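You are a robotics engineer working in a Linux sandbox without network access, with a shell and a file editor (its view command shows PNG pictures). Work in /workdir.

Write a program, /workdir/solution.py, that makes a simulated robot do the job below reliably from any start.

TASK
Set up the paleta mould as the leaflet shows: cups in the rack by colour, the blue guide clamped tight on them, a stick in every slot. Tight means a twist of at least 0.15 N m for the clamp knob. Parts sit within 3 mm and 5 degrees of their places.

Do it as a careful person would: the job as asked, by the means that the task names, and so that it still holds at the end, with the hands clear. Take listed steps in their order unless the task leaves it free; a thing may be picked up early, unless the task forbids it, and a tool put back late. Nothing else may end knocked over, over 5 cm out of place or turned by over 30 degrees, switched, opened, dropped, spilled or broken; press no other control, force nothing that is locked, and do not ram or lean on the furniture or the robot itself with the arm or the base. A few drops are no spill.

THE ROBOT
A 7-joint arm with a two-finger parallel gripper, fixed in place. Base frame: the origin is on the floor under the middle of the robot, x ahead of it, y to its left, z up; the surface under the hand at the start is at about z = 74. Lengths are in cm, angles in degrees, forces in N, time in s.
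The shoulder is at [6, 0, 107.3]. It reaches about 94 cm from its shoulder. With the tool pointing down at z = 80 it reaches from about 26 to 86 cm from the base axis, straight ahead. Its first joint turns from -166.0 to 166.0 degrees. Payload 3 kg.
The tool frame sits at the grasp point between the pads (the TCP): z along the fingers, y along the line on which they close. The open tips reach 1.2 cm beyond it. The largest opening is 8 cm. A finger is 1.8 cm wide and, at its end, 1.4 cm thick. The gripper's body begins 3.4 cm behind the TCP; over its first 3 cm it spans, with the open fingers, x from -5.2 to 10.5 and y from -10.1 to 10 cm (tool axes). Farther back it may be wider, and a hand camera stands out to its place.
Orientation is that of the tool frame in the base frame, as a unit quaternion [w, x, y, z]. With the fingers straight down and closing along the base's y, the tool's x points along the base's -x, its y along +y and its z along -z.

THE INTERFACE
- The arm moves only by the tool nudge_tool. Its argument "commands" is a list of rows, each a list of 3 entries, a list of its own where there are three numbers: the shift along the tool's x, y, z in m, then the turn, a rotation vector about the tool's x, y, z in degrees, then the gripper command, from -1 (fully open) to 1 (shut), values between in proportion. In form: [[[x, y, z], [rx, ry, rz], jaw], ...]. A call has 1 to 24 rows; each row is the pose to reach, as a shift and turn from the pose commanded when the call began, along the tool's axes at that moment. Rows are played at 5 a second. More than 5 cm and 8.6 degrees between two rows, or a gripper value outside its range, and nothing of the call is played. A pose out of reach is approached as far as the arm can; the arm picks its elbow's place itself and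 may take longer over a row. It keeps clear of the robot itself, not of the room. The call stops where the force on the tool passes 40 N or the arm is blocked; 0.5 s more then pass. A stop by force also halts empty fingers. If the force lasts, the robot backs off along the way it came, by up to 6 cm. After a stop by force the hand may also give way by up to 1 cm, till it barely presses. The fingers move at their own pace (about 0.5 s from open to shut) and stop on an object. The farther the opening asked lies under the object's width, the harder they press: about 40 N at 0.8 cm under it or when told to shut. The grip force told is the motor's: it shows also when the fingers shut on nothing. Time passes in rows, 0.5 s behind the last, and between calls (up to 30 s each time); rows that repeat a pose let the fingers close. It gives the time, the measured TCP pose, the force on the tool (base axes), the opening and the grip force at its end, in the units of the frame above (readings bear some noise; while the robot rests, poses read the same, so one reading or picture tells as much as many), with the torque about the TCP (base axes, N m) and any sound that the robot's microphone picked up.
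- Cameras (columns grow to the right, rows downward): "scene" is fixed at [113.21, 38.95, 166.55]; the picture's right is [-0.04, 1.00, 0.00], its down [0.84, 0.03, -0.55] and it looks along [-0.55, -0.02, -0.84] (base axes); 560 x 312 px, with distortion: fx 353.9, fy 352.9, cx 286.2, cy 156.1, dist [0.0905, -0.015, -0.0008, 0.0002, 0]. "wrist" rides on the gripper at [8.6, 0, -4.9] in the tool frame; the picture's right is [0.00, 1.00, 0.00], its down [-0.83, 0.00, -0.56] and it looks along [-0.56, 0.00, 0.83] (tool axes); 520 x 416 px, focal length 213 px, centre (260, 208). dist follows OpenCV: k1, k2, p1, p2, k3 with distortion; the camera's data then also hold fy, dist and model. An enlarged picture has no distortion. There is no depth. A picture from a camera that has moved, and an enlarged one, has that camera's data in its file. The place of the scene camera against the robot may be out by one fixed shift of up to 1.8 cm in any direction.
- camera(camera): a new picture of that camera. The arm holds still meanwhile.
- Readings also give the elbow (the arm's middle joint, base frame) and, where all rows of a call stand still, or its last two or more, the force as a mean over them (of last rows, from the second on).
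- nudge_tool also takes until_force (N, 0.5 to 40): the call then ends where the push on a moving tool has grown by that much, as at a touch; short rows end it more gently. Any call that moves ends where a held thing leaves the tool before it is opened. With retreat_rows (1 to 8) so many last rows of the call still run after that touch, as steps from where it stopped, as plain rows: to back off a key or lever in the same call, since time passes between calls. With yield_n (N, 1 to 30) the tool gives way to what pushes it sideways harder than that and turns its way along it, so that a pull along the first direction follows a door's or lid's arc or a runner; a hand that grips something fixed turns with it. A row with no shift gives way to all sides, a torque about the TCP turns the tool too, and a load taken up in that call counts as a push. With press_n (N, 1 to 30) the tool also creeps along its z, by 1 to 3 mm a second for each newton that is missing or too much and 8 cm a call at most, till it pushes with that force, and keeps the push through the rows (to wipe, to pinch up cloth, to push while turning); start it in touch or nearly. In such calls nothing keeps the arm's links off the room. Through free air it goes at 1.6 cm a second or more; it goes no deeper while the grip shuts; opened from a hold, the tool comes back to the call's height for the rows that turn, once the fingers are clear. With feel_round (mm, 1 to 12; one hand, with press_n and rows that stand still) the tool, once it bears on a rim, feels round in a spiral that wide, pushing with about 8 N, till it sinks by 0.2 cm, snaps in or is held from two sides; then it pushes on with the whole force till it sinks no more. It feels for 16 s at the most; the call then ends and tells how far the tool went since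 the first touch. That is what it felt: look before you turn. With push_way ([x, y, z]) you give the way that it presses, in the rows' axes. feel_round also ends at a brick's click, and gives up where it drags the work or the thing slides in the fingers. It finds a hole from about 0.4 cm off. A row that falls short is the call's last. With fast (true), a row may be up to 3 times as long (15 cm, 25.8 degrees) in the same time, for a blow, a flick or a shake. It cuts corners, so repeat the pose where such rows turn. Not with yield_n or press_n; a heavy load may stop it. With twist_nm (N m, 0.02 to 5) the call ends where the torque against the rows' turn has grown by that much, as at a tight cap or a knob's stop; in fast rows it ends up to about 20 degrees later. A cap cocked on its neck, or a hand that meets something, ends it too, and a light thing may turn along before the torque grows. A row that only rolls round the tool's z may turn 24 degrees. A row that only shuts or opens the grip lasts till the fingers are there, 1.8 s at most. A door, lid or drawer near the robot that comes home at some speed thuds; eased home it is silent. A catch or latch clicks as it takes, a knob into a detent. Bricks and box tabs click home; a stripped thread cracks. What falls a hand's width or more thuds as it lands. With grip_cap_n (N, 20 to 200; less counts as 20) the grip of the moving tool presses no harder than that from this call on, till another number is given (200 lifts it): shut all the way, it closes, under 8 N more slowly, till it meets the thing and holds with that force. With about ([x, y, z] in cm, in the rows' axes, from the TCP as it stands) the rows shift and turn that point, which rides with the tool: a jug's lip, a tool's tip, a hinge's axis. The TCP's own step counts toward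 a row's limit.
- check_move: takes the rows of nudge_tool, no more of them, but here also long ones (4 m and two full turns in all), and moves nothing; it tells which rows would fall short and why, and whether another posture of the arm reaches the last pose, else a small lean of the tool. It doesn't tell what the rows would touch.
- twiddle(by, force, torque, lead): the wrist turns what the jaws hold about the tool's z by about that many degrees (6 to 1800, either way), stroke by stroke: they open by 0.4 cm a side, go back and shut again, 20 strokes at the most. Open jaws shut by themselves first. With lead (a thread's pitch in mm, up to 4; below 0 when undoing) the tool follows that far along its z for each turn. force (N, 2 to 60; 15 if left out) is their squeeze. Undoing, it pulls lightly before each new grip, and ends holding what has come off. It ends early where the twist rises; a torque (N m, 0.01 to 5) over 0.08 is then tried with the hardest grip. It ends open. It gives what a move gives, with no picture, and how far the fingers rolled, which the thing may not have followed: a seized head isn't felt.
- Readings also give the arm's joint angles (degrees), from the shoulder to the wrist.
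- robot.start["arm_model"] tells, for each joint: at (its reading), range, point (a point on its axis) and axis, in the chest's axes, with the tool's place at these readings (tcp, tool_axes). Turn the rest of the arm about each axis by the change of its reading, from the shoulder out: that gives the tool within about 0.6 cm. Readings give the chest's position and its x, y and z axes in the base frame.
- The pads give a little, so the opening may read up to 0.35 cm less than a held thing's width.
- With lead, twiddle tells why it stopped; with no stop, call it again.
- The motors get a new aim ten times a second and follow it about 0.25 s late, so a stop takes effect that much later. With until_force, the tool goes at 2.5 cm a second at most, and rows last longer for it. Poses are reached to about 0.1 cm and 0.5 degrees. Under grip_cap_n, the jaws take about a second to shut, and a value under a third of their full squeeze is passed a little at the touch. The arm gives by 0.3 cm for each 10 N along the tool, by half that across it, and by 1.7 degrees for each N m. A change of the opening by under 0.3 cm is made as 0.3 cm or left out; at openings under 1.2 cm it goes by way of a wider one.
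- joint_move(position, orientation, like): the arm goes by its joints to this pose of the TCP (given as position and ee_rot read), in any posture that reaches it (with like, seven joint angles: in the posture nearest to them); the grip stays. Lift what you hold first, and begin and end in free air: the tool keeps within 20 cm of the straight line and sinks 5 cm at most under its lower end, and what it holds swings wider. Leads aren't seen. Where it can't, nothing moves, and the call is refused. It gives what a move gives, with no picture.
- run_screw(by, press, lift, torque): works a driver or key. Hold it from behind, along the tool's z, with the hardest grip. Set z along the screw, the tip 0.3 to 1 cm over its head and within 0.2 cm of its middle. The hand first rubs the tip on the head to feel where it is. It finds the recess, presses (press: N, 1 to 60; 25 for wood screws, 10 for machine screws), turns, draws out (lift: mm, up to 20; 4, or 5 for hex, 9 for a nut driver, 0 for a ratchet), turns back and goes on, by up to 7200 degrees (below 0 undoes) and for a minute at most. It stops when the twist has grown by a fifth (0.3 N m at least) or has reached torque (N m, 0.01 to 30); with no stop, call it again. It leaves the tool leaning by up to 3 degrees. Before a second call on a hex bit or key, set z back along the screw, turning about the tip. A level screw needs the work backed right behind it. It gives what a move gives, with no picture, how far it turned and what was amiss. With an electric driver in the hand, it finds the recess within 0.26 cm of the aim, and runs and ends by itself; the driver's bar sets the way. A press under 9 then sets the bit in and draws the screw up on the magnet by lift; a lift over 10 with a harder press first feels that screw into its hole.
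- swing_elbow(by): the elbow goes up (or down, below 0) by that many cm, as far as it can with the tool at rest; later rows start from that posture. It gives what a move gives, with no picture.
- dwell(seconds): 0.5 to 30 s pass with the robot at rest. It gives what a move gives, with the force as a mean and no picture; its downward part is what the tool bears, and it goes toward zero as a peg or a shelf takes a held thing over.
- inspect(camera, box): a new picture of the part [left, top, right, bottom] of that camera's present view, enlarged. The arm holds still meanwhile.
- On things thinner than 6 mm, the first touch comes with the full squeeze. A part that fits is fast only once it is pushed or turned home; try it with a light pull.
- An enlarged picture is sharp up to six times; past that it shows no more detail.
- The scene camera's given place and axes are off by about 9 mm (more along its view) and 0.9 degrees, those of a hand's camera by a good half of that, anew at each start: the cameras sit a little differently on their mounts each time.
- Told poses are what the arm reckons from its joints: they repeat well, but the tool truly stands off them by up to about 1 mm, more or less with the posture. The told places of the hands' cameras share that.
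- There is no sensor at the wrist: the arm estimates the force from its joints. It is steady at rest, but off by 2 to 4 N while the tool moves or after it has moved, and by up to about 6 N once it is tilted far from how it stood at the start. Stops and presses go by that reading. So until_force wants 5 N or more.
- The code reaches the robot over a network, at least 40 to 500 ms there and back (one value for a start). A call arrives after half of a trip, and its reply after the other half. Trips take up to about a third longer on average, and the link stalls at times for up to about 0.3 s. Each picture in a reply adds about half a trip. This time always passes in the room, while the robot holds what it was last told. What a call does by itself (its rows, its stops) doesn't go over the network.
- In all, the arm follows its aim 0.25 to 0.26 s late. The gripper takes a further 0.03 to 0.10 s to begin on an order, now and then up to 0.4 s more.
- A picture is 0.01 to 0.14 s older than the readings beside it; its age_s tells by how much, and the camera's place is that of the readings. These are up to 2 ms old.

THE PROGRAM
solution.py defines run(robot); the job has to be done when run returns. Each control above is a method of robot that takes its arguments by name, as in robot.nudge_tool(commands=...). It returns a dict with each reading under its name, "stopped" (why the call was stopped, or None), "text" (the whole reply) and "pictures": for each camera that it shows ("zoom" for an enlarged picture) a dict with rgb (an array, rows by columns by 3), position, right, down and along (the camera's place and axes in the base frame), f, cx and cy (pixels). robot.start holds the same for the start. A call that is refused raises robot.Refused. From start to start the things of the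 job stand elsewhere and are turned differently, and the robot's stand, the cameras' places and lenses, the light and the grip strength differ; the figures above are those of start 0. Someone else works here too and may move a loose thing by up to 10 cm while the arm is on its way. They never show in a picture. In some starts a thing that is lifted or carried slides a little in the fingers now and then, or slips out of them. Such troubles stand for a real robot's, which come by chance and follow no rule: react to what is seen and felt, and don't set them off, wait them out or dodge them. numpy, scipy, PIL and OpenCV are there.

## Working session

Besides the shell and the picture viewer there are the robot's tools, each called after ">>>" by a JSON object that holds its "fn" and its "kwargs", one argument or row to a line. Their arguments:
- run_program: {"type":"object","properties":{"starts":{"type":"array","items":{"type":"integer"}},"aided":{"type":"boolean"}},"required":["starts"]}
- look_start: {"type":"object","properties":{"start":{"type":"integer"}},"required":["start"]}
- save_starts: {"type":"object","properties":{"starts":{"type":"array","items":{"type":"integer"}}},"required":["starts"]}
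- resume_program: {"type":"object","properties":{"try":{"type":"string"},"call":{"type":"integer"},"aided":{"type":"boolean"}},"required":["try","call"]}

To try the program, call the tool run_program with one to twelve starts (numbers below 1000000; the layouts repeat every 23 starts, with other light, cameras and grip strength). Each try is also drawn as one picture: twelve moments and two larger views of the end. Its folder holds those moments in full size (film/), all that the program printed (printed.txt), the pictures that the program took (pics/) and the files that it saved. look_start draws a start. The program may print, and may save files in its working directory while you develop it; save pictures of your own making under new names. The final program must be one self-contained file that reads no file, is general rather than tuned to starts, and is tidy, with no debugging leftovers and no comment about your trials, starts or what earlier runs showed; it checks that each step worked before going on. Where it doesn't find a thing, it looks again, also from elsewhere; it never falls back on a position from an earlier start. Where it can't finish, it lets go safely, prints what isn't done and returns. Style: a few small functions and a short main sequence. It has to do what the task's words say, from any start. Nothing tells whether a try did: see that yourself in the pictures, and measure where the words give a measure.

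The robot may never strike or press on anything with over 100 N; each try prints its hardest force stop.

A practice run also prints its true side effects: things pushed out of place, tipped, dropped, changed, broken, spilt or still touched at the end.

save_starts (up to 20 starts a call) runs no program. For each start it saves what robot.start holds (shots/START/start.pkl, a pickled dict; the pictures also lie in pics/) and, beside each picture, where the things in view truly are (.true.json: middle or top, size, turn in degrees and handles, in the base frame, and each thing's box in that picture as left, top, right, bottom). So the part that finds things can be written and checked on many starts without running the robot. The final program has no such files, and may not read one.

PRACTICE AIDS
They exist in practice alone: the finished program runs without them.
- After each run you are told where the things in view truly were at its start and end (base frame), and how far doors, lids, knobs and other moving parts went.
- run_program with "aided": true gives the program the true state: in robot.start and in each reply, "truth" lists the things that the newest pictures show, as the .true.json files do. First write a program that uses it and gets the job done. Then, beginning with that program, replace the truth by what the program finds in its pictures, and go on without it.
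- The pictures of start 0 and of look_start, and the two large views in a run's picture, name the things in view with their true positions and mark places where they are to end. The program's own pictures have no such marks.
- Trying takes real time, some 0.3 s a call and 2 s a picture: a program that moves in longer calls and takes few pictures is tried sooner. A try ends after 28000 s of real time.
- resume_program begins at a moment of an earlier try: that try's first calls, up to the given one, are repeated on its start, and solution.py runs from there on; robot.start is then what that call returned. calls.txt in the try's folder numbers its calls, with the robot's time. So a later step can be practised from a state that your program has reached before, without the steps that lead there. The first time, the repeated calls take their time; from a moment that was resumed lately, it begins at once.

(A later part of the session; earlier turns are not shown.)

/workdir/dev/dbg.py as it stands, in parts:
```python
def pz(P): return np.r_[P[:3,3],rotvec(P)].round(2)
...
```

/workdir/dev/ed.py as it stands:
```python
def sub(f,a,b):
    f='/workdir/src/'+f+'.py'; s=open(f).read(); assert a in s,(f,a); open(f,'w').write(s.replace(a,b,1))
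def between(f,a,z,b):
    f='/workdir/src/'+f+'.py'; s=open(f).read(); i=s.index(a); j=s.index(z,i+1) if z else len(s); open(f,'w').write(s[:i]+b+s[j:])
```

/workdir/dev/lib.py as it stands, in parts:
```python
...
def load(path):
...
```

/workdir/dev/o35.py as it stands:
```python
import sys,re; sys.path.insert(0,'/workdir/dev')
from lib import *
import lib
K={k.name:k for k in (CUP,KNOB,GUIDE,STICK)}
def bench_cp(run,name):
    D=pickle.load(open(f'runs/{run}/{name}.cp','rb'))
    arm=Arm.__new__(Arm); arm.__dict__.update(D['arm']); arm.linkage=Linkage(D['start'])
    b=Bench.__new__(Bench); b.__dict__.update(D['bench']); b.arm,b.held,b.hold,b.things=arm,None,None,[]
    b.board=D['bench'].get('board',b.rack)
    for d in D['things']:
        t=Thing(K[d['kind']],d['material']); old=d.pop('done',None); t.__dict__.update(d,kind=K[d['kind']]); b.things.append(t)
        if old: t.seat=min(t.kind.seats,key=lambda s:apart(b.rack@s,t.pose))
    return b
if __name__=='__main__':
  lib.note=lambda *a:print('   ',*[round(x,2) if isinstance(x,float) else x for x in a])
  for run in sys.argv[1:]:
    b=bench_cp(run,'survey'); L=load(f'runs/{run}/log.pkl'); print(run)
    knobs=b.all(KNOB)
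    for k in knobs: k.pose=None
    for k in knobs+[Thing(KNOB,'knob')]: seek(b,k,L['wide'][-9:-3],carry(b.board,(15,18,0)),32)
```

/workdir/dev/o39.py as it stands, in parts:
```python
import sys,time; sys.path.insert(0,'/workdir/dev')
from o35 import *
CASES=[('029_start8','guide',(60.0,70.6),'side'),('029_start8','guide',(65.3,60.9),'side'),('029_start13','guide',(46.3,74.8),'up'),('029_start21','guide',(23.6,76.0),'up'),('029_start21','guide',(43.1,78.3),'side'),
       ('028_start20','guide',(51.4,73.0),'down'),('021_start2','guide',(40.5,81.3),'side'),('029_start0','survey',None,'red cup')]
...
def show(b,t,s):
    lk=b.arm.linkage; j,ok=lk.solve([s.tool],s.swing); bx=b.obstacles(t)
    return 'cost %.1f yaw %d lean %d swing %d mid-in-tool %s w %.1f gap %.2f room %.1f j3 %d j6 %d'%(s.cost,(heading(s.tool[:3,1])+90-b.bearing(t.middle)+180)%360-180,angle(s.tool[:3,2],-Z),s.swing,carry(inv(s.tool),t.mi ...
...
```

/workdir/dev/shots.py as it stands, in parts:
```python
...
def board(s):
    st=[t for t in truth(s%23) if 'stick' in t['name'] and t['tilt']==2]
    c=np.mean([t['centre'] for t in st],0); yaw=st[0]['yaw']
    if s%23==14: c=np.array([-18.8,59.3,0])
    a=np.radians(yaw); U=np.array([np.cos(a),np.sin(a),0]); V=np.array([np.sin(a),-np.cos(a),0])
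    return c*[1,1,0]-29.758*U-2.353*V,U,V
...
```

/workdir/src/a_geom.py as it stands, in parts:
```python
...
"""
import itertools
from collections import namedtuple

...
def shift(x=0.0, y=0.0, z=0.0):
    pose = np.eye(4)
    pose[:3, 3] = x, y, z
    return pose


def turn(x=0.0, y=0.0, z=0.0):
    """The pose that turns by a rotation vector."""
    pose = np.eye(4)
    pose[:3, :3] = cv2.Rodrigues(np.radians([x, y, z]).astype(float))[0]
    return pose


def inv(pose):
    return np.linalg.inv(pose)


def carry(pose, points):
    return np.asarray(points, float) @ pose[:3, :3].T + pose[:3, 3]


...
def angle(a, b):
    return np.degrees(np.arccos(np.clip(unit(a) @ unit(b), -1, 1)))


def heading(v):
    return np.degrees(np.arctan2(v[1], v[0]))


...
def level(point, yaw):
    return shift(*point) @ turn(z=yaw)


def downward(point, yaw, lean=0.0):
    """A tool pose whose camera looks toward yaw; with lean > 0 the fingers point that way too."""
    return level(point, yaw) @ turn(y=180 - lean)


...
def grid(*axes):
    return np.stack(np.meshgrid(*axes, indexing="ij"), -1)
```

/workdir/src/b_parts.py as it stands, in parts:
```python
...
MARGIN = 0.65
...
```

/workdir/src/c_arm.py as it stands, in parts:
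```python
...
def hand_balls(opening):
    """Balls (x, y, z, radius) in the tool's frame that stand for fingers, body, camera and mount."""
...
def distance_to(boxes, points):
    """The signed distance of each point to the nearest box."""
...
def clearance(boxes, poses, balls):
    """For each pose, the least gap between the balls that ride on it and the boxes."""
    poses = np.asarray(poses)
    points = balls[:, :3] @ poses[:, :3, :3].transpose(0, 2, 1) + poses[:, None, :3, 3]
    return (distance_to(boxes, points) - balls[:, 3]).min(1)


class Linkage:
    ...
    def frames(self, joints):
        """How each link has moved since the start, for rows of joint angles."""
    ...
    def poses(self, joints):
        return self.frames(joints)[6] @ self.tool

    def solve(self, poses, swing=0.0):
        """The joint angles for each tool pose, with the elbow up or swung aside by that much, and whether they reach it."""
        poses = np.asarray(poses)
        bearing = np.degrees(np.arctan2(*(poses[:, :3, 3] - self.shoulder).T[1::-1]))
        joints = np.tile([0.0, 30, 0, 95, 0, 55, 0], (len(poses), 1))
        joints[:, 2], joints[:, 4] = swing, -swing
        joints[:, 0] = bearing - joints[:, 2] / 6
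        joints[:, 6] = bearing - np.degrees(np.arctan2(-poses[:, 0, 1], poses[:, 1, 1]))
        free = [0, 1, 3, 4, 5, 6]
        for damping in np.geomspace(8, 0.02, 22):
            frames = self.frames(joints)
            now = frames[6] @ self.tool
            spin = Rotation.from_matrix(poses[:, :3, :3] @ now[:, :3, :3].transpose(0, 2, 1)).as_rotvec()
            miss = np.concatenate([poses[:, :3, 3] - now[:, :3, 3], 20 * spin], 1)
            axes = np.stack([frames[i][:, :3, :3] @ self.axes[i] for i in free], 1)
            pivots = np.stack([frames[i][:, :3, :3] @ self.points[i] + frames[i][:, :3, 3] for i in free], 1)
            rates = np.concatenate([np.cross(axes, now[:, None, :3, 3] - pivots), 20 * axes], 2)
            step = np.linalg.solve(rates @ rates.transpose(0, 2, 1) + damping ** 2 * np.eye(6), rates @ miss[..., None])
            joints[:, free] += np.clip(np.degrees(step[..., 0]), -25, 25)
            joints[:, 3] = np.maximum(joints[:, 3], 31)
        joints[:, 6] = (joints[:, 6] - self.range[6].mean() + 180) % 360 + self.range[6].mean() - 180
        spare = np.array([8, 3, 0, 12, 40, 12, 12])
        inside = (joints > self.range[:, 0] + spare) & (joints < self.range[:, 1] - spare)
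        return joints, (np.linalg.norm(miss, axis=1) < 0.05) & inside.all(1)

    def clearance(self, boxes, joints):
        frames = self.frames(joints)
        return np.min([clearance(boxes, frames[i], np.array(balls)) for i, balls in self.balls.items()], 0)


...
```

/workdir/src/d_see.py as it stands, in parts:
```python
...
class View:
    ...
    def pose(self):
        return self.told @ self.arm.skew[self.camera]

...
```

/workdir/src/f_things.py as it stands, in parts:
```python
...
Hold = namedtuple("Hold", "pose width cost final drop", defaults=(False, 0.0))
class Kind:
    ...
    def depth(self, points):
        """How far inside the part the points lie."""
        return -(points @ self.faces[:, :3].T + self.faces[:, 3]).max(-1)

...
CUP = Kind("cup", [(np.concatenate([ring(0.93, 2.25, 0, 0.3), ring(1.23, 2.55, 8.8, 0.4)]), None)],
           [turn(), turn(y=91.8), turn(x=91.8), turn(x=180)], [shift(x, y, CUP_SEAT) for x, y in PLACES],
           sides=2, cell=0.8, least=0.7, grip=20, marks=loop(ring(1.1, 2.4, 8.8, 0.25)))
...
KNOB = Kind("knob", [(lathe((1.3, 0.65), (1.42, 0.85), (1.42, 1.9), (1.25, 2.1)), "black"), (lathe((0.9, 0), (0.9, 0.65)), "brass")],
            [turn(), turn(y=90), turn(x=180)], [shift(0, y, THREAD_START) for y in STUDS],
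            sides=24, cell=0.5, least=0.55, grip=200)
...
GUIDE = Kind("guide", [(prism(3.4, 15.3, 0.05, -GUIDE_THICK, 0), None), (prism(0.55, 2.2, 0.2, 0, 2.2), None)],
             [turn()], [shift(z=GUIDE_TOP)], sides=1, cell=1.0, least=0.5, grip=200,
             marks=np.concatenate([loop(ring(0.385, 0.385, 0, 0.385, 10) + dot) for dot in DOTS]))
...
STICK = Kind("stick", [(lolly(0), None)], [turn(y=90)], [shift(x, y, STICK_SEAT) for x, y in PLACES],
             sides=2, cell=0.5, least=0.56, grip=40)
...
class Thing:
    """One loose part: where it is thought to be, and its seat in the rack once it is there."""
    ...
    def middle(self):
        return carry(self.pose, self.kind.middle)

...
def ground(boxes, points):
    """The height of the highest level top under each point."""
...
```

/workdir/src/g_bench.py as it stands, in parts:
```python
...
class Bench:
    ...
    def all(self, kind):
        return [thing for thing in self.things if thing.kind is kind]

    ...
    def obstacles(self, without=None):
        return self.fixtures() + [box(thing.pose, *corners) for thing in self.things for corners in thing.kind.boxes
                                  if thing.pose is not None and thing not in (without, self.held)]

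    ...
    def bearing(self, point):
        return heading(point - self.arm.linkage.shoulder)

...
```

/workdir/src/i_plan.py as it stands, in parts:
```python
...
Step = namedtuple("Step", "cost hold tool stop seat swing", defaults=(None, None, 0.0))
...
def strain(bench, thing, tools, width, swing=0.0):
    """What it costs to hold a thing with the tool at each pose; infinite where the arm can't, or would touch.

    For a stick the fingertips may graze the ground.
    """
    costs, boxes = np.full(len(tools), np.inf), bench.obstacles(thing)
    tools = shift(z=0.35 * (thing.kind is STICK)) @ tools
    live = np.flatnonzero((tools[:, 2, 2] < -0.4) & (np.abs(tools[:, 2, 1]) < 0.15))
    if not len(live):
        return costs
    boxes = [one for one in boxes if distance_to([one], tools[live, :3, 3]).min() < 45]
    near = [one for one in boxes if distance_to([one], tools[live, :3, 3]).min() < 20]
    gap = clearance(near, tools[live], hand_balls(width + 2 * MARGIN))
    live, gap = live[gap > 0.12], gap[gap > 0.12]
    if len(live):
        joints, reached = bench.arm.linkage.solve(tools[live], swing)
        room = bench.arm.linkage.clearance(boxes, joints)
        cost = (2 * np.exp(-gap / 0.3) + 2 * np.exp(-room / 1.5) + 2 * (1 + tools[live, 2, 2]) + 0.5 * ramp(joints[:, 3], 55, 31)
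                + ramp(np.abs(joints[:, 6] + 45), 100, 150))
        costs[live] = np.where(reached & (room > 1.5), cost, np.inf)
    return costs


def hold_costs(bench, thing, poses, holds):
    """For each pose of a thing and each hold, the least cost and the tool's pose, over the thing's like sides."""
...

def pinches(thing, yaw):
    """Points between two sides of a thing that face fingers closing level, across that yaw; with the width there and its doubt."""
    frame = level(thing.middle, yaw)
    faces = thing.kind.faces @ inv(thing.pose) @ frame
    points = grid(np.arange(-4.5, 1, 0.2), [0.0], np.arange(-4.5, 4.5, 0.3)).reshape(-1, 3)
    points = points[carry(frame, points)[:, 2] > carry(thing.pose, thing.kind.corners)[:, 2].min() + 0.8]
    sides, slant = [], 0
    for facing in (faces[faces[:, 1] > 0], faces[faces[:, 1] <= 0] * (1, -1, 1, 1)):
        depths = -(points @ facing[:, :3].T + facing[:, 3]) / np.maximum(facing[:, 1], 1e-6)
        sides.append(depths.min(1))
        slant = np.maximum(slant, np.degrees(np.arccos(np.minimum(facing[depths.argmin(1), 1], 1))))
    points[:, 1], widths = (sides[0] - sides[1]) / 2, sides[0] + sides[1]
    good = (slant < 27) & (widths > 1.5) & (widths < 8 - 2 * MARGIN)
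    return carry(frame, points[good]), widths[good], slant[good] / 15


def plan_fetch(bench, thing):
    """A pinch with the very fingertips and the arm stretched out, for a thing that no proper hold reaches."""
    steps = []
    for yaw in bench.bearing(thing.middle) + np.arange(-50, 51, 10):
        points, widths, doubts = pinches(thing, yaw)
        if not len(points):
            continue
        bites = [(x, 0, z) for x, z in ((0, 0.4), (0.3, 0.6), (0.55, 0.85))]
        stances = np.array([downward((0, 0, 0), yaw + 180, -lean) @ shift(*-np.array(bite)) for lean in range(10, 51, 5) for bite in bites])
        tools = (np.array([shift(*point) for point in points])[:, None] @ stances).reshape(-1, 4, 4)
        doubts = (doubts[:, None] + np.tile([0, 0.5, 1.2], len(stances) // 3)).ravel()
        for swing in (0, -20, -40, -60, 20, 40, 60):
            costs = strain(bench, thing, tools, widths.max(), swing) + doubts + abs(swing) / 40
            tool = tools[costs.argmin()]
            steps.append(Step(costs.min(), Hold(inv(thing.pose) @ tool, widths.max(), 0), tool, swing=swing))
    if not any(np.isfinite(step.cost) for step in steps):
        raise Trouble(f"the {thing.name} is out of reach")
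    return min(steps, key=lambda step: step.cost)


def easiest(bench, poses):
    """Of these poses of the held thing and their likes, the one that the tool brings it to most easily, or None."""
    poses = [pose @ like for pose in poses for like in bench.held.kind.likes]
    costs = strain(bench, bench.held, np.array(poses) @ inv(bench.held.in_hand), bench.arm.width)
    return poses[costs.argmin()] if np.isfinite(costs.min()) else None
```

```bash
cd /workdir && cat > dev/o41.py <<'E'
import sys,time; sys.path.insert(0,'/workdir/dev')
from o39 import *
def feas(b,t,bx):
    lk=b.arm.linkage; T=[]
    for yaw in b.bearing(t.middle)+np.arange(-60,61,15):
        p=carry(level(t.middle,yaw),(-0.5,0,0.6))
        for lean in (0,12,20,26,32,38): T.append(downward(p,yaw+180,-lean)@shift(-0.55,0,-0.85))
    T=np.array(T); T=T[clearance(bx,T,hand_balls(4.1))>0.1]
    if not len(T): return -9
    sw=np.repeat([0,-30,30],len(T)); j,ok=lk.solve(np.concatenate([T]*3),sw)
    return np.where(ok,lk.clearance(bx,j),-9).max()
for i in map(int,sys.argv[1:]):
    rows={}
    for state in (0,1,2):
        run=CASES[i][0]; b=bench_cp(run,('survey','cups','guide')[state]); t=b.all(KNOB)[0]
        for k in b.all(KNOB): k.pose=None
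        bx=b.obstacles()
        for x in (17,20,23.4,25,27):
            s=''
            for y in np.arange(-12,50,2.0):
                P=carry(b.board,(x,y,0)); t.pose=level((*P[:2],float(ground(bx,P))),0); r=feas(b,t,bx)
                s+='#' if r>1.5 else '+' if r>0.7 else '-' if r>0 else '.'
            rows.setdefault(x,[]).append(s)
    print('case',i,' y=-12..48 step 2;  survey | cups | guide')
    for x,s in rows.items(): print('%5.1f'%x,' | '.join(s))
E
(python3 dev/o41.py 0 > v/m0.txt &  python3 dev/o41.py 4 >v/m4.txt; wait); cat v/m0.txt v/m4.txt; ls runs/021_start2/*.cp
```

```text
case 0  y=-12..48 step 2;  survey | cups | guide
 17.0 #######################-....... | #######################-....... | #######################-.......
 20.0 ....########.######++.......... | ##..########.######++.......... | ###################++..........
 23.4 ............................... | ............................... | ...............................
 25.0 ..-----........................ | ............................... | ...............................
 27.0 ............................... | ............................... | ...............................
case 4  y=-12..48 step 2;  survey | cups | guide
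 17.0 ##############.###########..... | ##############.###########..... | ##########################.....
 20.0 #########################+..... | #########################+..... | #########################+.....
 23.4 ............................... | ............................... | ...............................
 25.0 ##################+............ | ##################+............ | ##################+............
 27.0 #################.............. | #################.............. | #################..............
runs/021_start2/cups.cp
runs/021_start2/guide.cp
```

```bash
cd /workdir && python3 - <<'E'
import pickle,sys
sys.path.insert(0,'dev')
from o35 import *
for r in ('029_start8','021_start2','029_start21','029_start0'):
  L=pickle.load(open(f'/workdir/runs/{r}/log.pkl','rb')); seen={}
  for n,T in L.get('truths',[]):
    for t in T:
        if 'knob' in t['name']: seen.setdefault(tuple(round(x) for x in t['centre']),{k:v for k,v in t.items() if k not in('box','name','size')})
  for v in list(seen.values())[:3]: print(r,v)
E
ls runs/029_start8/ runs/029_start8/film | head -30; grep -iE "knob" runs/029_start8/printed.txt | head
```

```text
runs/029_start8/:
calls.txt
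cups.cp
film
film.png
guide.cp
log.pkl
out.txt
pics
printed.txt
solution.py
survey.cp

runs/029_start8/film:
00_0s.png
01_32s.png
02_79s.png
03_113s.png
04_165s.png
05_209s.png
06_293s.png
07_364s.png
08_505s.png
09_696s.png
10_799s.png
11_924s.png
EXC Trouble('the knob is out of reach')
```

>>> {"fn": "look_start", "kwargs": {
  "start": 8
}}

```text
t: 0.0
position: [43.68, 0.8, 103.34]
ee_rot: [-0.001, 0.002, 1.0, 0.001]
force: [0.0, 0.0, 0.0]
wrist_torque: [0.0, 0.0, 0.0]
width: 8.02
grip_force: 0.1
joint angles: [0.9, -27.6, 0.3, 152.3, 0.3, 55.5, 1.3]
elbow: [-1.31, -0.1, 139.11]
chest position: [-0.01, 0.01, 107.3]
chest axes: [[1.0, 0.0, 0.0], [0.0, 1.0, 0.0], [0.0, 0.0, 1.0]]
pictures: runs/031_start8/pics/000_scene.png, runs/031_start8/pics/000_wrist.png
```

View /workdir/runs/031_start8/pics/000_scene.png

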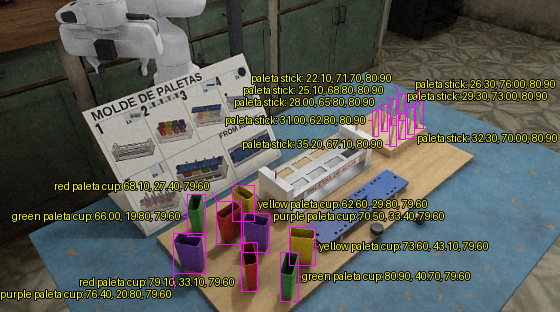

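```bash
cd /workdir && python3 - <<'E'
import pickle,sys,json,glob
L=pickle.load(open('/workdir/runs/029_start8/log.pkl','rb')); names=set()
for n,T in L.get('truths',[]):
    for t in T: names.add(t['name'])
print(names)
for r in ('029_start8','029_start21','029_start0','029_start13'):
  L=pickle.load(open(f'/workdir/runs/{r}/log.pkl','rb')); seen={}
  for n,T in L.get('truths',[]):
    for t in T:
        if not any(w in t['name'] for w in ('cup','stick','rack','guide')): seen.setdefault(str([round(x) for x in t.get('centre',t.get('top'))]),{k:v for k,v in t.items() if k not in('box','size')})
  for v in list(seen.values())[:4]: print(r,v)
E
```

```text
{'green paleta cup', 'purple paleta cup', 'paleta stick', 'red paleta cup', 'yellow paleta cup'}
```

```bash
cd /workdir && python3 - <<'E'
import cv2,glob,pickle,numpy as np
L=pickle.load(open('/workdir/runs/029_start8/log.pkl','rb'))
print({k:len(v) for k,v in L.items() if isinstance(v,list)})
V=L['wide']; ims=[cv2.resize(np.ascontiguousarray(np.clip(v['rgb'],0,255).astype(np.uint8)[...,::-1]),(520,416)) for v in (V[0],V[4])]
cv2.imwrite('v/a.png',np.hstack(ims))
E
```

```text
{'dotted': 5, 'wide': 9, 'scene': 1, 'hovers': 13, 'loads': 44, 'placed': 10, 'located': 33, 'around': 33, 'knobs': 1, 'truths': 230, 'joints': 341, 'mounts': 112, 'things': 19}
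```

View /workdir/v/a.png

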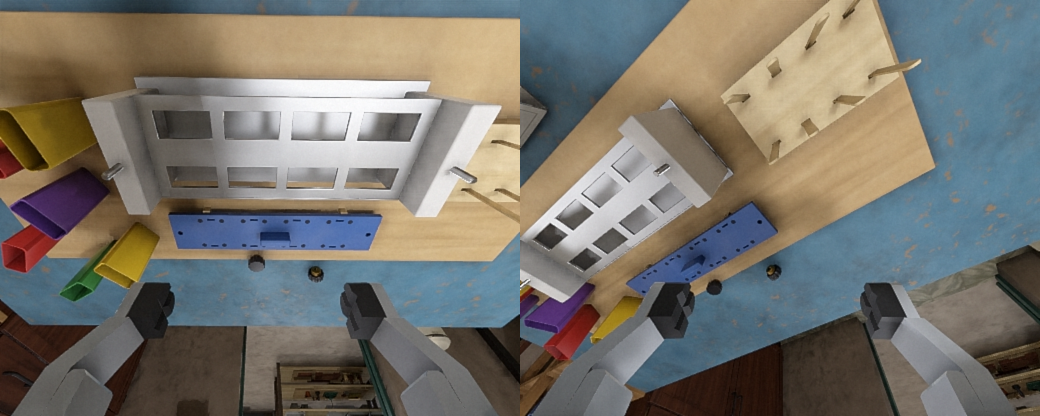

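```bash
cd /workdir && python3 - <<'E'
import cv2,glob,pickle,numpy as np
L=pickle.load(open('/workdir/runs/029_start8/log.pkl','rb'))
V=[v for v in L['located'] if v['n']>439]; print([v['n'] for v in V])
ims=[cv2.resize(np.ascontiguousarray(np.clip(v['rgb'],0,255).astype(np.uint8)[...,::-1]),(200,200)) for v in V[:6]+V[-6:]]
cv2.imwrite('v/a.png',np.vstack([np.hstack(ims[:6]),np.hstack(ims[6:])]))
E
grep -E "seek knob|plan knob" runs/029_start8/out.txt | cut -c1-120 | tail -14
```

```text
[451, 451, 451, 470, 470, 470, 500, 500, 500, 560, 560, 560, 569, 569, 569]
[29] seek knob 32 0.82 [ 21.35  -2.72  -0.09   0.     0.   -45.32]
[29] seek knob 32 0.75 [  23.24   -3.54    0.25 -108.22   32.59  108.22]
[451] seek knob 7 0.71 [  22.25   -1.87    1.39  112.42   26.68 -112.42]
[451] plan knob 8.45 [  22.25   -1.87    1.39  112.42   26.68 -112.42] hold [   0.97    0.      1.66   -0.   -105.     -
[470] seek knob 7 0.68 [ 20.86  -1.18   1.37  54.03  77.74 -54.03]
[470] plan knob 4.47 [ 20.86  -1.18   1.37  54.03  77.74 -54.03] hold [ -0.5   -0.39   0.84  79.15  61.32 103.15] 2.86 s
[500] seek knob 7 0.95 [-20.09  42.77  -1.24   0.     0.   -49.32]
[500] plan knob 0.64 [-20.09  42.77  -1.24   0.     0.   -49.32] hold [ -0.     0.     1.65   0.   180.     0.  ] 2.8 st
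[560] seek knob 7 0.0 None
[560] seek knob 20 0.73 [24.42  8.73  0.11 -0.88 90.    0.88]
[569] seek knob 7 0.81 [24.32  8.5   0.08 -4.94 89.9   4.94]
```

View /workdir/v/a.png

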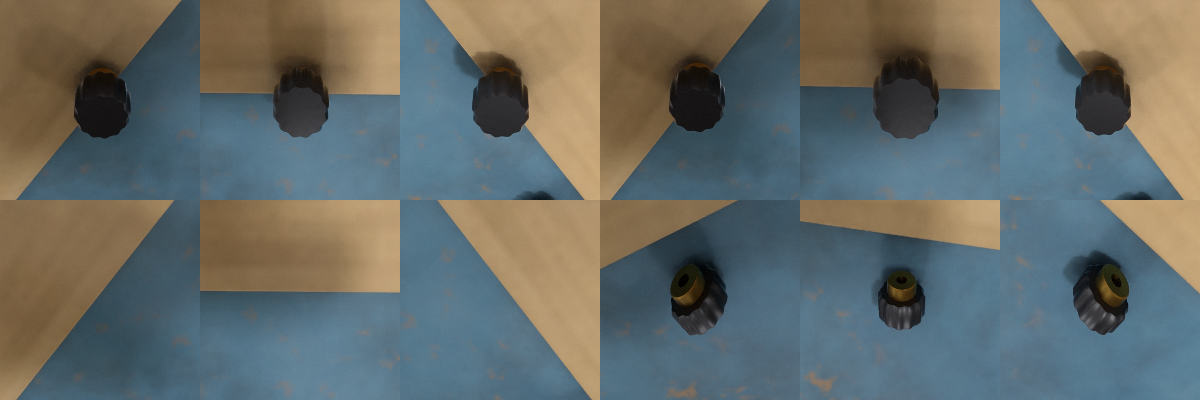

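```bash
cd /workdir && grep -E "seek knob|plan knob|TROUBLE" runs/029_start21/out.txt | cut -c1-110 | tail -12; sed -n 110,220p src/f_things.py
```

```text
[314] TROUBLE the knob is out of reach [   8.69   32.71   17.69 -123.92  130.37    0.19] 1.29
[314] TROUBLE the knob is out of reach [   8.69   32.71   17.69 -123.92  130.37    0.19] 1.29
[314] TROUBLE the knob is out of reach [   8.69   32.71   17.69 -123.92  130.37    0.19] 1.29
[314] TROUBLE the knob is out of reach [   8.69   32.71   17.69 -123.92  130.37    0.19] 1.29
[314] TROUBLE the knob is out of reach [   8.69   32.71   17.69 -123.92  130.37    0.19] 1.29
[314] TROUBLE the knob is out of reach [   8.69   32.71   17.69 -123.92  130.37    0.19] 1.29
[314] TROUBLE the knob is out of reach [   8.69   32.71   17.69 -123.92  130.37    0.19] 1.29
[314] TROUBLE the knob is out of reach [   8.69   32.71   17.69 -123.92  130.37    0.19] 1.29
[314] TROUBLE the knob is out of reach [   8.69   32.71   17.69 -123.92  130.37    0.19] 1.29
[314] TROUBLE the knob is out of reach [   8.69   32.71   17.69 -123.92  130.37    0.19] 1.29
[314] TROUBLE the knob is out of reach [   8.69   32.71   17.69 -123.92  130.37    0.19] 1.29
[314] TROUBLE the knob is out of reach [   8.69   32.71   17.69 -123.92  130.37    0.19] 1.29
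        edges = [(silhouette(view, pose, corners), material) for corners, material in self.bodies(view, pose)]
        if self.kind.marks is not None and angle(carry(inv(pose), view.pose[:3, 3]) - self.kind.marks[0, 0], Z) < 75:
            edges.append((self.kind.marks, "dark"))
        return edges

    def details(self, view, pose):
        """Its short edges alone: those that a mere strip of its colour lacks."""
        return [(edges[np.linalg.norm(edges[:, 1] - edges[:, 0], axis=1) < 1], "any") for edges, _ in self.shape(view, pose)]


def ground(boxes, points):
    """The height of the highest level top under each point."""
    height = np.zeros(points.shape[:-1])
    for pose, half in boxes:
        over = (np.abs((points - pose[:3, 3]) @ pose[:3, :2]) < half[:2]).all(-1)
        height = np.where(over & (pose[2, 2] > 0.99), np.maximum(height, pose[2, 3] + half[2]), height)
    return height


def evidence(view, material, points):
    """How much the picture shows the material at the points, and where no other cup is in the way."""
    value = view.sample(view.tint(material), points)
    return value, view.sees(points) & (view.sample(view.tint("cup"), points) - value < 0.5)


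def agreement(views, thing, pose):
    """From 0 to 1, how well the thing's image at the pose covers its colours; None where no view can tell."""
    middle, span = carry(pose, thing.kind.middle), np.linalg.norm(thing.kind.high - thing.kind.middle) + 1
    shared = total = 0.0
    for view in views:
        across = unit(np.cross(middle - view.pose[:3, 3], view.pose[:3, 1]))
        down = unit(np.cross(middle - view.pose[:3, 3], across))
        points = middle + grid(*[np.linspace(-span, span, 70)] * 2).reshape(-1, 2) @ [across, down]
        pixels, drawn, near = view.project(points), np.full(len(points), -1), False
        bodies = thing.bodies(view, pose)
        for i, (corners, _) in enumerate(bodies):
            sides = ConvexHull(view.project(carry(pose, corners)), qhull_options="QJ").equations
            outside = (pixels @ sides[:, :2].T + sides[:, 2]).max(1) / view.scale(middle)
            drawn, near = np.where(outside < 0, i, drawn), near | (outside < 0.6)
        open_ = near & evidence(view, thing.material, points)[1]
        if open_.sum() > 0.3 * near.sum():
            for i, (_, material) in enumerate(bodies):
                value, mask = view.sample(view.tint(material), points[open_]), drawn[open_] == i
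                shared, total = shared + 2 * value[mask].sum(), total + value.sum() + mask.sum()
    return shared / total if total else None


def settle(views, thing, pose, spread, reaches=(0.8, 0.5, 0.3, 0.2, 0.12)):
    """Fits a thing to the pictures, with the spread along level axes (x along a lying thing); gives a score and the pose."""
    about = inv(pose) @ level(carry(pose, thing.kind.middle), heading(pose[:3, 2]))
    pose, _ = fit(views, pose, thing.shape, spread, reaches, about)
    return agreement(views, thing, pose) or 0.0, pose


def search_flat(views, thing, others, near, half):
    """Scores and poses for the ways a flat thing could lie within half of near."""
    rest, fits = thing.kind.rests[0], []
    size = np.ptp(carry(rest, thing.kind.corners), axis=0)[:2]
    for height in (-1.1, -0.4, 0.2, 1.0, 2.0, 3.2, 6.3, 9.4, 10.3, 11.8):
        plane = shift(z=BOARD_HEIGHT + height - near[2, 3]) @ near
        pose, score = spot(views, thing.material, plane, size, half + size.max() / 2 + 2, np.arange(-90, 90, 3), others)
        if score > 0.12:
            pose = pose @ shift(z=-rest[2, 3]) @ rest
            score, pose = settle(views, thing, pose, (0.6, 0.6, 0.8, 5 * (thing.kind is GUIDE), 5, 5), (1.0, 0.8, 0.5, 0.3, 0.2, 0.12))
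            fits.append(((score + fit(views, pose, thing.details, [0.01] * 6, [0.12])[1]) / 2, pose))
    return fits


def carve(views, material, space, floor, others):
    """For each point of space, how surely all views show the material there."""
    shown, seen = np.zeros((2, *space.shape[:-1]))
    for view in views:
        value, open_ = evidence(view, material, space)
        shown, seen = shown + value * open_, seen + open_
    filled = (shown / np.maximum(seen, 2)) ** 3 * (space[..., 2] > floor[..., None])
    busy = filled > 0.05
    filled[busy] *= distance_to(others, space[busy]) > 0.5
    return filled


def lay_out(kind, rest, filled, corner, spots):
    """For each yaw of a part that rests so, how well it fills the carved space at the best spot, and that pose; the best first."""
    ways = []
    for yaw in np.arange(0, 360 / kind.sides if abs(rest[2, 2]) > 0.9 else 360, 30):
        scores = 0
        for points, sign in ((kind.inside, 1), (kind.shell[::3], -1)):
            cells = np.round((spots[:, None] + carry(turn(z=yaw) @ rest, points) - corner) / CELL).astype(int)
            scores = scores + sign * filled[tuple(np.moveaxis(np.clip(cells, 0, np.array(filled.shape) - 1), -1, 0))].mean(-1)
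        ways.append((scores.max(), level(spots[scores.argmax()], yaw) @ rest))
    return sorted(ways, key=lambda way: -way[0])


def search(views, thing, floors, others, middle, half):
    """Scores and poses for the best ways a thing could rest within half of the middle."""
    corner = np.array([*middle[:2] - half, BOARD_HEIGHT - TABLE_DROP - CELL / 2])
    flat = corner + grid(*[np.arange(0, 2 * half, CELL)] * 2, [0.0])[:, :, 0]
    floor = ground(floors, flat)
    space = flat[:, :, None] + np.arange(0, 14, CELL)[:, None] * Z
    filled = carve(views, thing.material, space, floor, others) * (floor > 0)[..., None]
    heap = (filled * (space[..., 2] < floor[..., None] + thing.kind.high.max() + 0.5)).sum(2)
    heap = cv2.GaussianBlur(heap, (0, 0), 2) - cv2.GaussianBlur(heap, (0, 0), 7)
    peaks, guesses = np.argwhere((heap == cv2.dilate(heap, np.ones((9, 9)))) & (heap > 0.1)), []
    for peak, rest in itertools.product(peaks[np.argsort(-heap[tuple(peaks.T)])[:10]], thing.kind.rests):
        cells = tuple(np.clip(peak + grid(*[np.arange(-5, 6)] * 2).reshape(-1, 2), 0, len(flat) - 1).T)
        ways = lay_out(thing.kind, rest, filled, corner, np.column_stack([flat[cells][:, :2], floor[cells]]))
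        guesses += [(score * 0.9 ** rank, pose) for rank, (score, pose) in enumerate(ways)]
    guesses.sort(key=lambda guess: -guess[0])
    fits = [settle(views, thing, pose, (1, 1, 0.05, 0, 0, 20)) for score, pose in guesses[:24] if score > 0.25 * guesses[0][0]]
    fits.sort(key=lambda found: -found[0])
    leaning = [settle(views, thing, pose, (1, 1, 1, 20, 20, 20), (1.2, 1.2, 0.8, 0.8, 0.5, 0.3, 0.2, 0.12)) for _, pose in fits[:4]]
    return fits + [(score - 0.06, pose) for score, pose in leaning]
```

```bash
cd /workdir && grep -E "seek knob" runs/029_start21/out.txt | cut -c1-110 | tail -3; python3 - <<'E'
import sys; sys.path.insert(0,'dev')
from ed import *
between('i_plan','def pinches','def plan_fetch','''def pinches(thing, corners, yaw):
    """Points in a convex body of the thing where it has two sides for fingers that close across that yaw; with width and slant."""
    frame = level(thing.middle, yaw)
    corners = carry(inv(frame) @ thing.pose, corners)
    faces = ConvexHull(corners).equations
    points = grid(np.arange(corners[:, 0].min() + 0.1, 0.5, 0.2), [0.0], corners[:, 2].max() - np.arange(0.2, 2, 0.3)).reshape(-1, 3)
    sides, slant = [], 0
    for facing in (faces[faces[:, 1] > 0], faces[faces[:, 1] <= 0] * (1, -1, 1, 1)):
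        depths = -(points @ facing[:, :3].T + facing[:, 3]) / np.maximum(facing[:, 1], 1e-6)
        sides.append(depths.min(1))
        slant = np.maximum(slant, np.degrees(np.arccos(np.minimum(facing[depths.argmin(1), 1], 1))))
    points[:, 1], widths = (sides[0] - sides[1]) / 2, sides[0] + sides[1]
    good = (slant < 27) & (widths > 1.2) & (widths < 8 - 2 * MARGIN)
    return carry(frame, points[good]), widths[good], slant[good]


''')
E
dev/mk t7; cat > dev/o42.py <<'E'
import sys,time; sys.path.insert(0,'/workdir/dev')
from o35 import *
names=['table','board','sup','sup','rbase','rbody','blk+','blk-','stud','stud','leaflet','leafback','holder']
def who(boxes,P,balls):
    pts=carry(P,balls[:,:3]); d=np.array([distance_to([x],pts)-balls[:,3] for x in boxes]); k=np.unravel_index(d.argmin(),d.shape); return round(float(d.min()),1),(names[k[0]] if k[0]<13 else 'thing%d'%k[0]),int(k[1])
def P6(v): return shift(*v[:3])@turn(*v[3:])
def knob(run,cp,v):
    b=bench_cp(run,cp); t=b.all(KNOB)[0]; r=bench_cp(run,'guide').rack
    if v is None: P=bench_cp(run,'guide').all(KNOB)[1].pose
    else: P=r@P6(v)
    b.all(KNOB)[1].pose=None; t.pose=P
    return b,t
def best(b,t):
    lk=b.arm.linkage; bx=b.obstacles(t); T=[];W=[]
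    for yaw in b.bearing(t.middle)+np.arange(-60,61,6):
        for corners,_ in t.kind.bodies:
            pts,w,d=pinches(t,corners,yaw)
            if len(pts):
                r=pts@level((0,0,0),yaw)[:3,0]; keep=[min(np.flatnonzero(np.isclose(pts[:,2],z)),key=lambda k:r[k]) for z in set(pts[:,2].round(6))]
                for k in keep:
                    for lean in range(0,46,3):
                        for x in (-0.4,0.1,0.6): T.append(downward(pts[k],yaw+180,-lean)@shift(-x,0,-0.9)); W.append(w[k])
    T=np.array(T); T=T[clearance(bx,T,hand_balls(4.1))>0.1]
    j,ok=lk.solve(T,0); T=T[np.linalg.norm(lk.poses(j)[:,:3,3]-T[:,:3,3],axis=1)<0.1]
    if not len(T): return 'none'
    out=[]
    for sw in (0,-20,-40,-60,-80,20,40,60):
        j,ok=lk.solve(T,sw); room=np.where(ok,lk.clearance(bx,j),-9); k=room.argmax(); out.append((room[k],sw,j[k],T[k]))
    room,sw,j,tool=max(out,key=lambda o:o[0]); F=lk.frames(j[None])
    return 'room %.1f swing %d lean %d yaw %d j3 %d j6 %d'%(room,sw,angle(tool[:3,2],-Z),(heading(tool[:3,1])+90-b.bearing(t.middle)+180)%360-180,j[3],j[6])+str([who(bx,F[n][0],np.array(B)) for n,B in lk.balls.items()])
CASES={'8':('029_start8',(24.32,8.5,0.08,-4.94,89.9,4.94)),'2':('021_start2',None)}
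if __name__=='__main__':
  for a in sys.argv[1:]:
    run,v=CASES[a] if a in CASES else ('029_start21',eval(a))
    for cp in ('survey','cups','guide'):
        try: b,t=knob(run,cp,v)
        except FileNotFoundError: continue
        print(run,cp,best(b,t))
E
python3 dev/o42.py 8 2
```

```text
[271] seek knob 7 0.8 [ 10.19  38.69  -0.03   0.     0.   -38.36]
[292] seek knob 7 0.78 [  8.92  38.62  -0.01   0.     0.   -46.5 ]
[314] seek knob 7 0.76 [  8.33  38.21  -0.02   0.     0.   -42.42]
029_start8 survey room -0.5 swing -60 lean 32 yaw -6 j3 35 j6 -190[(-0.5, 'leaflet', 24), (0.2, 'leaflet', 0), (-0.5, 'blk+', 6), (0.7, 'blk+', 0)]
029_start8 cups room -0.5 swing -60 lean 32 yaw -6 j3 35 j6 -190[(-0.5, 'leaflet', 24), (0.2, 'leaflet', 0), (-0.5, 'blk+', 6), (-0.3, 'thing30', 0)]
029_start8 guide room -0.7 swing -60 lean 30 yaw -6 j3 35 j6 -189[(-0.7, 'leaflet', 27), (0.1, 'leaflet', 0), (0.1, 'thing13', 6), (-0.1, 'thing13', 0)]
021_start2 cups room -0.6 swing 0 lean 44 yaw 35 j3 31 j6 105[(7.7, 'leaflet', 9), (12.1, 'leaflet', 0), (1.6, 'thing18', 6), (-0.6, 'thing16', 0)]
021_start2 guide room -0.6 swing 0 lean 44 yaw 35 j3 31 j6 105[(7.7, 'leaflet', 9), (12.1, 'leaflet', 0), (1.6, 'thing18', 6), (-0.6, 'thing16', 0)]
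```

```bash
cd /workdir && cat > dev/o43.py <<'E'
from o42 import *
run,v=CASES['8']
for cp in sys.argv[1:]:
  for dx,dy,up in ((-1.2,0,0),(-2.2,0,0),(-2.2,3,0),(-2.2,-6,0),(-2.2,-10,0),(-1.6,0,1),(-1.6,-8,1)):
    b,t=knob(run,cp,v); t.pose=b.board@shift(dx,dy)@inv(b.board)@t.pose
    if up: t.pose=level((*t.middle[:2],74.0),0)
    print(cp,dx,dy,up,best(b,t).replace("'",'').replace('leaflet','lf'))
E
(python3 dev/o43.py survey > v/m0.txt &  python3 dev/o43.py guide >v/m4.txt; wait); cat v/m0.txt v/m4.txt
```

```text
survey -1.2 0 0 room 0.8 swing -60 lean 30 yaw -6 j3 40 j6 -192[(1.0, lf, 27), (1.7, lf, 0), (0.8, blk+, 6), (1.6, blk+, 0)]
survey -2.2 0 0 room 1.4 swing -60 lean 26 yaw -6 j3 42 j6 -192[(1.7, lf, 27), (2.4, lf, 0), (1.4, blk+, 6), (2.0, blk+, 0)]
survey -2.2 3 0 room 0.6 swing -60 lean 30 yaw -6 j3 37 j6 -190[(1.2, lf, 24), (1.9, lf, 0), (0.6, thing16, 5), (0.9, blk+, 0)]
survey -2.2 -6 0 room 1.7 swing 0 lean 30 yaw 0 j3 54 j6 -180[(1.7, lf, 11), (1.9, lf, 3), (1.9, blk+, 5), (3.6, rbody, 0)]
survey -2.2 -10 0 room 2.3 swing 0 lean 32 yaw 0 j3 58 j6 -180[(2.4, lf, 11), (2.3, lf, 0), (2.3, rbody, 6), (2.6, rbody, 0)]
survey -1.6 0 1 room 1.5 swing -60 lean 26 yaw -6 j3 42 j6 -192[(1.6, lf, 27), (2.4, lf, 0), (1.5, blk+, 6), (2.1, blk+, 0)]
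survey -1.6 -8 1 room 2.1 swing 0 lean 32 yaw 6 j3 57 j6 -195[(2.1, lf, 11), (2.1, lf, 3), (3.0, rbody, 6), (2.8, rbody, 0)]
guide -1.2 0 0 room 0.5 swing -60 lean 26 yaw -6 j3 38 j6 -190[(0.5, lf, 27), (1.5, lf, 0), (1.2, thing13, 6), (1.0, thing13, 0)]
guide -2.2 0 0 room 1.2 swing -60 lean 26 yaw -6 j3 41 j6 -192[(1.3, lf, 27), (2.2, lf, 0), (1.5, thing13, 6), (1.2, thing13, 0)]
guide -2.2 3 0 room 0.5 swing -60 lean 26 yaw -6 j3 35 j6 -189[(0.5, lf, 27), (1.5, lf, 0), (1.2, thing16, 5), (1.1, thing13, 0)]
guide -2.2 -6 0 room 1.0 swing -60 lean 26 yaw -6 j3 46 j6 -195[(1.0, lf, 27), (1.7, lf, 3), (1.9, thing13, 6), (1.3, thing13, 0)]
guide -2.2 -10 0 room 1.0 swing 0 lean 26 yaw 6 j3 50 j6 -190[(1.0, lf, 11), (1.4, lf, 0), (1.6, thing13, 6), (1.5, thing13, 0)]
guide -1.6 0 1 room 1.0 swing -60 lean 26 yaw -12 j3 39 j6 -182[(1.0, lf, 27), (1.9, lf, 0), (1.0, thing13, 6), (1.1, thing13, 0)]
guide -1.6 -8 1 room 1.2 swing 0 lean 26 yaw 6 j3 51 j6 -191[(1.2, lf, 11), (1.5, lf, 0), (1.3, thing13, 6), (1.2, thing13, 0)]
```

```bash
cd /workdir && python3 - <<'E'
import sys; sys.path.insert(0,'dev')
from ed import *
sub('a_geom','import itertools\n','import copy\nimport itertools\n')
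sub('c_arm','''    def solve(self''','''    def spans(self, poses):
        """Whether the stretched arm is long enough for each tool pose."""
        shoulder, elbow, wrist = self.points[[1, 3, 4]]
        x, y, z = carry(inv(self.tool), wrist)
        here = (np.linalg.inv(poses) @ np.append(self.shoulder, 1)).T
        return np.hypot(np.hypot(*here[:2]) - np.hypot(x, y), here[2] - z) < np.linalg.norm([elbow - shoulder, wrist - elbow], axis=1).sum()

    def solve(self''')
sub('i_plan','''(np.abs(tools[:, 2, 1]) < 0.15))''','''(np.abs(tools[:, 2, 1]) < 0.15) & bench.arm.linkage.spans(tools))''')
sub('i_plan','reached & (room > 1.5)','reached & (room > 1.2)')
between('i_plan','def pinches','def easiest','''def pinches(thing, yaw):
    """The nearest points at which fingers that close across that yaw meet two sides of a thing: each with width and slant."""
    frame = level(thing.middle, yaw)
    for corners, _ in thing.kind.bodies:
        corners = carry(inv(frame) @ thing.pose, corners)
        faces = ConvexHull(corners).equations
        sides = faces[faces[:, 1] > 0], faces[faces[:, 1] <= 0] * (1, -1, 1, 1)
        for z in corners[:, 2].max() - np.array([0.2, 0.5, 0.9, 1.4]):
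            found = []
            for x in np.arange(corners[:, 0].min() + 0.2, 0.6, 0.3):
                depths = [-(side @ (x, 0, z, 1)) / np.maximum(side[:, 1], 1e-6) for side in sides]
                slant = max(angle(side[depth.argmin(), :3], Y) for side, depth in zip(sides, depths))
                left, right = depths[0].min(), depths[1].min()
                if slant < 27 and 1.2 < left + right < 8 - 2 * MARGIN:
                    found.append((carry(frame, (x, (left - right) / 2, z)), left + right, slant))
            yield from found[:3]


def plan_fetch(bench, thing):
    """A pinch with the very fingertips and the arm stretched out, for a thing that no proper hold reaches; or None."""
    tools, doubts, widths, steps = [], [], [], []
    for yaw in bench.bearing(thing.middle) + np.array([0, 7, -7, 15, -15, 25, -25, 37, -37, 50, -50, 70, -70]):
        stances = [(downward((0, 0, 0), yaw + 180, -lean) @ shift(-x, 0, -z), doubt) for lean in (0, 10, 18, 22, 26, 29, 32, 36, 40, 45)
                   for x, z, doubt in ((0, 0.2, 0), (0.2, 0.6, 0.4), (-0.4, 0.9, 1), (0.1, 0.9, 1), (0.6, 0.9, 1.5))]
        for (point, width, slant), (stance, doubt) in itertools.product(pinches(thing, yaw), stances):
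            tools.append(shift(*point) @ stance)
            doubts.append(doubt + slant / 15 + 0.3 * np.linalg.norm(point - thing.middle))
            widths.append(round(2 * width + 0.3) / 2)
    tools, doubts, widths = np.array(tools), np.array(doubts), np.array(widths)
    for swings in ((0,), (-30, 30), (-60, 60)):
        for swing, width in itertools.product(swings, set(widths)):
            some = tools[widths == width]
            costs = strain(bench, thing, some, width, swing) + doubts[widths == width]
            tool = some[costs.argmin()]
            steps += [Step(costs.min(), Hold(inv(thing.pose) @ tool, width, 0), tool, swing=swing)] * int(np.isfinite(costs.min()))
        if steps:
            return min(steps, key=lambda step: step.cost)
    return None


def at_its_turn(bench, thing):
    """The bench as it will stand when a cup or a knob is needed."""
    later = copy.copy(bench)
    later.things = [other for other in bench.things if other is thing or other.kind in (KNOB, STICK)]
    guide = bench.all(GUIDE)[0].pose if thing.kind is CUP else bench.rack @ GUIDE.seats[0]
    later.things.append(Thing(GUIDE, "blue", guide))
    return later


def sweeps(bench, thing, cup, way, length):
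    """Steps in which a cup is set down behind a thing, to push it so far along that heading."""
    (here,), (tools,) = hold_costs(bench, cup, [cup.pose], CUP.holds)
    frame, boxes = level(thing.middle, way), bench.obstacles(thing)
    back, _, foot = carry(inv(frame) @ thing.pose, thing.kind.corners).min(0)
    for side, lean in itertools.product((0, 1, -1), (0, 15, 30)):
        start = frame @ shift(back - 0.5 - lean / 20, side, foot + 0.4) @ turn(y=lean) @ shift(x=-0.93)
        end = shift(*frame[:3, 0] * (length + 0.5)) @ start
        if clearance(boxes, between(start, end, 2) + [start], CUP.balls).min() > 0.25:
            costs = here + hold_costs(bench, cup, [start, end], CUP.holds)[0].sum(0) + abs(side) + lean / 30
            yield Step(costs.min(), CUP.holds[costs.argmin()], tools[costs.argmin()], start), end[:3, 3] - start[:3, 3]


def plan_rake(bench, thing, cup):
    """The shortest push with a cup that leaves a thing where the fingers get at it: a step and a shift, or None."""
    moved, boxes = copy.copy(thing), bench.obstacles(thing)
    later = at_its_turn(bench, thing)
    later.things.remove(thing)
    for length in (2, 3.5, 6, 9, 13, 18, 24):
        pushes = []
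        for way in heading(bench.board[:3, 0]) + np.arange(80, 281, 10):
            moved.pose = shift(*carry(turn(z=way), length * X)) @ thing.pose
            path = shift(z=0.3) @ np.array(between(thing.pose, moved.pose, 1))
            if clearance(boxes, path, thing.kind.balls).min() > -0.1 and (step := plan_fetch(later, moved)):
                pushes += [(step.cost + push.cost, push, travel) for push, travel in sweeps(bench, thing, cup, way, length)]
        cost, push, travel = min(pushes, key=lambda found: found[0], default=(np.inf, None, None))
        if np.isfinite(cost):
            return push, travel
    return None


''')
E
dev/mk t7; cat > dev/o44.py <<'E'
import sys,time; sys.path.insert(0,'/workdir/dev')
from o42 import *
from o39 import show
def go(b,t):
    for nm,bb in (('now',b),('later',at_its_turn(b,t))):
        t0=time.time(); s=plan_fetch(bb,t); print('  ',nm,s and show(bb,t,s),'%.1fs'%(time.time()-t0))
    if s is None:
        cup=min([c for c in b.all(CUP) if c.pose[2,2]>0.9],key=lambda c:np.linalg.norm(c.middle-b.arm.linkage.shoulder))
        t0=time.time(); r=plan_rake(b,t,cup)
        print('   rake',r and (round(r[0].cost,1),'hold',pz(r[0].hold.pose),'start',pz(inv(b.board)@r[0].stop),'travel',(r[1]@b.board[:3,:3]).round(1)),'%.0fs'%(time.time()-t0))
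for a in sys.argv[1:]:
    print(a)
    if a=='8': go(*knob('029_start8','survey',CASES['8'][1]))
    if a=='8a': go(*knob('029_start8','survey',(21.35,-2.72,0,0,0,0)))
    if a=='21a': go(*knob('029_start21','survey',(10.19,38.69,0,0,0,0)))
    if a=='21': go(*knob('029_start21','survey',(23.9,25.0,0.22,-90,0,0)))
    if a=='20': go(*knob('028_start20','survey',(25.9,26.3,0.9,180,0,0)))
    if a=='2':
        b,t=knob('021_start2','cups',None)
        for c in b.all(CUP)[:1]: c.seat=None; c.pose=b.board@shift(5,-30)
        go(b,t)
    if a=='0':
        b=bench_cp('029_start0','survey'); go(b,max([t for t in b.all(CUP)],key=lambda t:np.linalg.norm(t.middle-b.arm.linkage.shoulder)))
E
(python3 dev/o44.py 8 8a 21a 20 0 > v/m0.txt 2>&1 &  python3 dev/o44.py 21 2 >v/m4.txt 2>&1; wait); cat v/m0.txt v/m4.txt
```

```text
8
   now None 0.4s
   later None 0.5s
   rake (np.float64(4.4), 'hold', array([ -0.12,   0.  ,   8.39,   0.  , 168.  ,   0.  ]), 'start', array([  29.27,    9.06,   -0.46,   44.08,    3.86, -164.5 ]), 'travel', array([-2.5, -0.4,  0. ])) 16s
8a
   now cost 1.3 yaw -25 lean 21 swing 0 mid-in-tool [-0.3  0.   1. ] w 3.0 gap 0.58 room 3.1 j3 53 j6 -142 0.9s
   later cost 1.5 yaw -15 lean 17 swing 0 mid-in-tool [0.  0.  1.1] w 3.0 gap 0.79 room 3.0 j3 51 j6 -159 1.0s
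21a
   now cost 1.2 yaw -37 lean 0 swing 0 mid-in-tool [ 0.  -0.   0.8] w 3.0 gap 0.60 room 4.4 j3 37 j6 -143 1.0s
   later cost 1.2 yaw -37 lean 0 swing 0 mid-in-tool [ 0.  -0.   0.8] w 3.0 gap 0.60 room 4.4 j3 37 j6 -143 0.9s
20
   now cost 2.8 yaw -7 lean 17 swing 0 mid-in-tool [0.  0.  1.4] w 2.0 gap 1.09 room 2.2 j3 33 j6 -170 0.9s
   later cost 2.8 yaw -7 lean 17 swing 0 mid-in-tool [0.  0.  1.4] w 2.0 gap 1.09 room 2.2 j3 33 j6 -170 0.9s
0
   now cost 3.5 yaw -37 lean 21 swing 0 mid-in-tool [2.  1.  1.6] w 5.0 gap 0.55 room 2.3 j3 52 j6 -124 0.2s
   later cost 2.7 yaw -50 lean 35 swing 0 mid-in-tool [2.1 0.6 2.5] w 5.0 gap 0.67 room 2.9 j3 54 j6 -91 0.2s
21
   now cost 4.2 yaw -7 lean 21 swing 0 mid-in-tool [-0.3  0.3  2. ] w 1.5 gap 1.20 room 1.3 j3 34 j6 -169 0.6s
   later cost 4.2 yaw -7 lean 21 swing 0 mid-in-tool [-0.3  0.3  2. ] w 1.5 gap 1.20 room 1.3 j3 34 j6 -169 0.5s
2
   now None 0.4s
   later None 0.4s
   rake (np.float64(5.7), 'hold', array([   0.  ,    0.34,    8.29,  107.28, -107.28,   33.83]), 'start', array([ 24.77,  37.86,  -0.82,   0.  ,   0.  , -80.  ]), 'travel', array([ 1.1, -6.4,  0. ])) 9s
```

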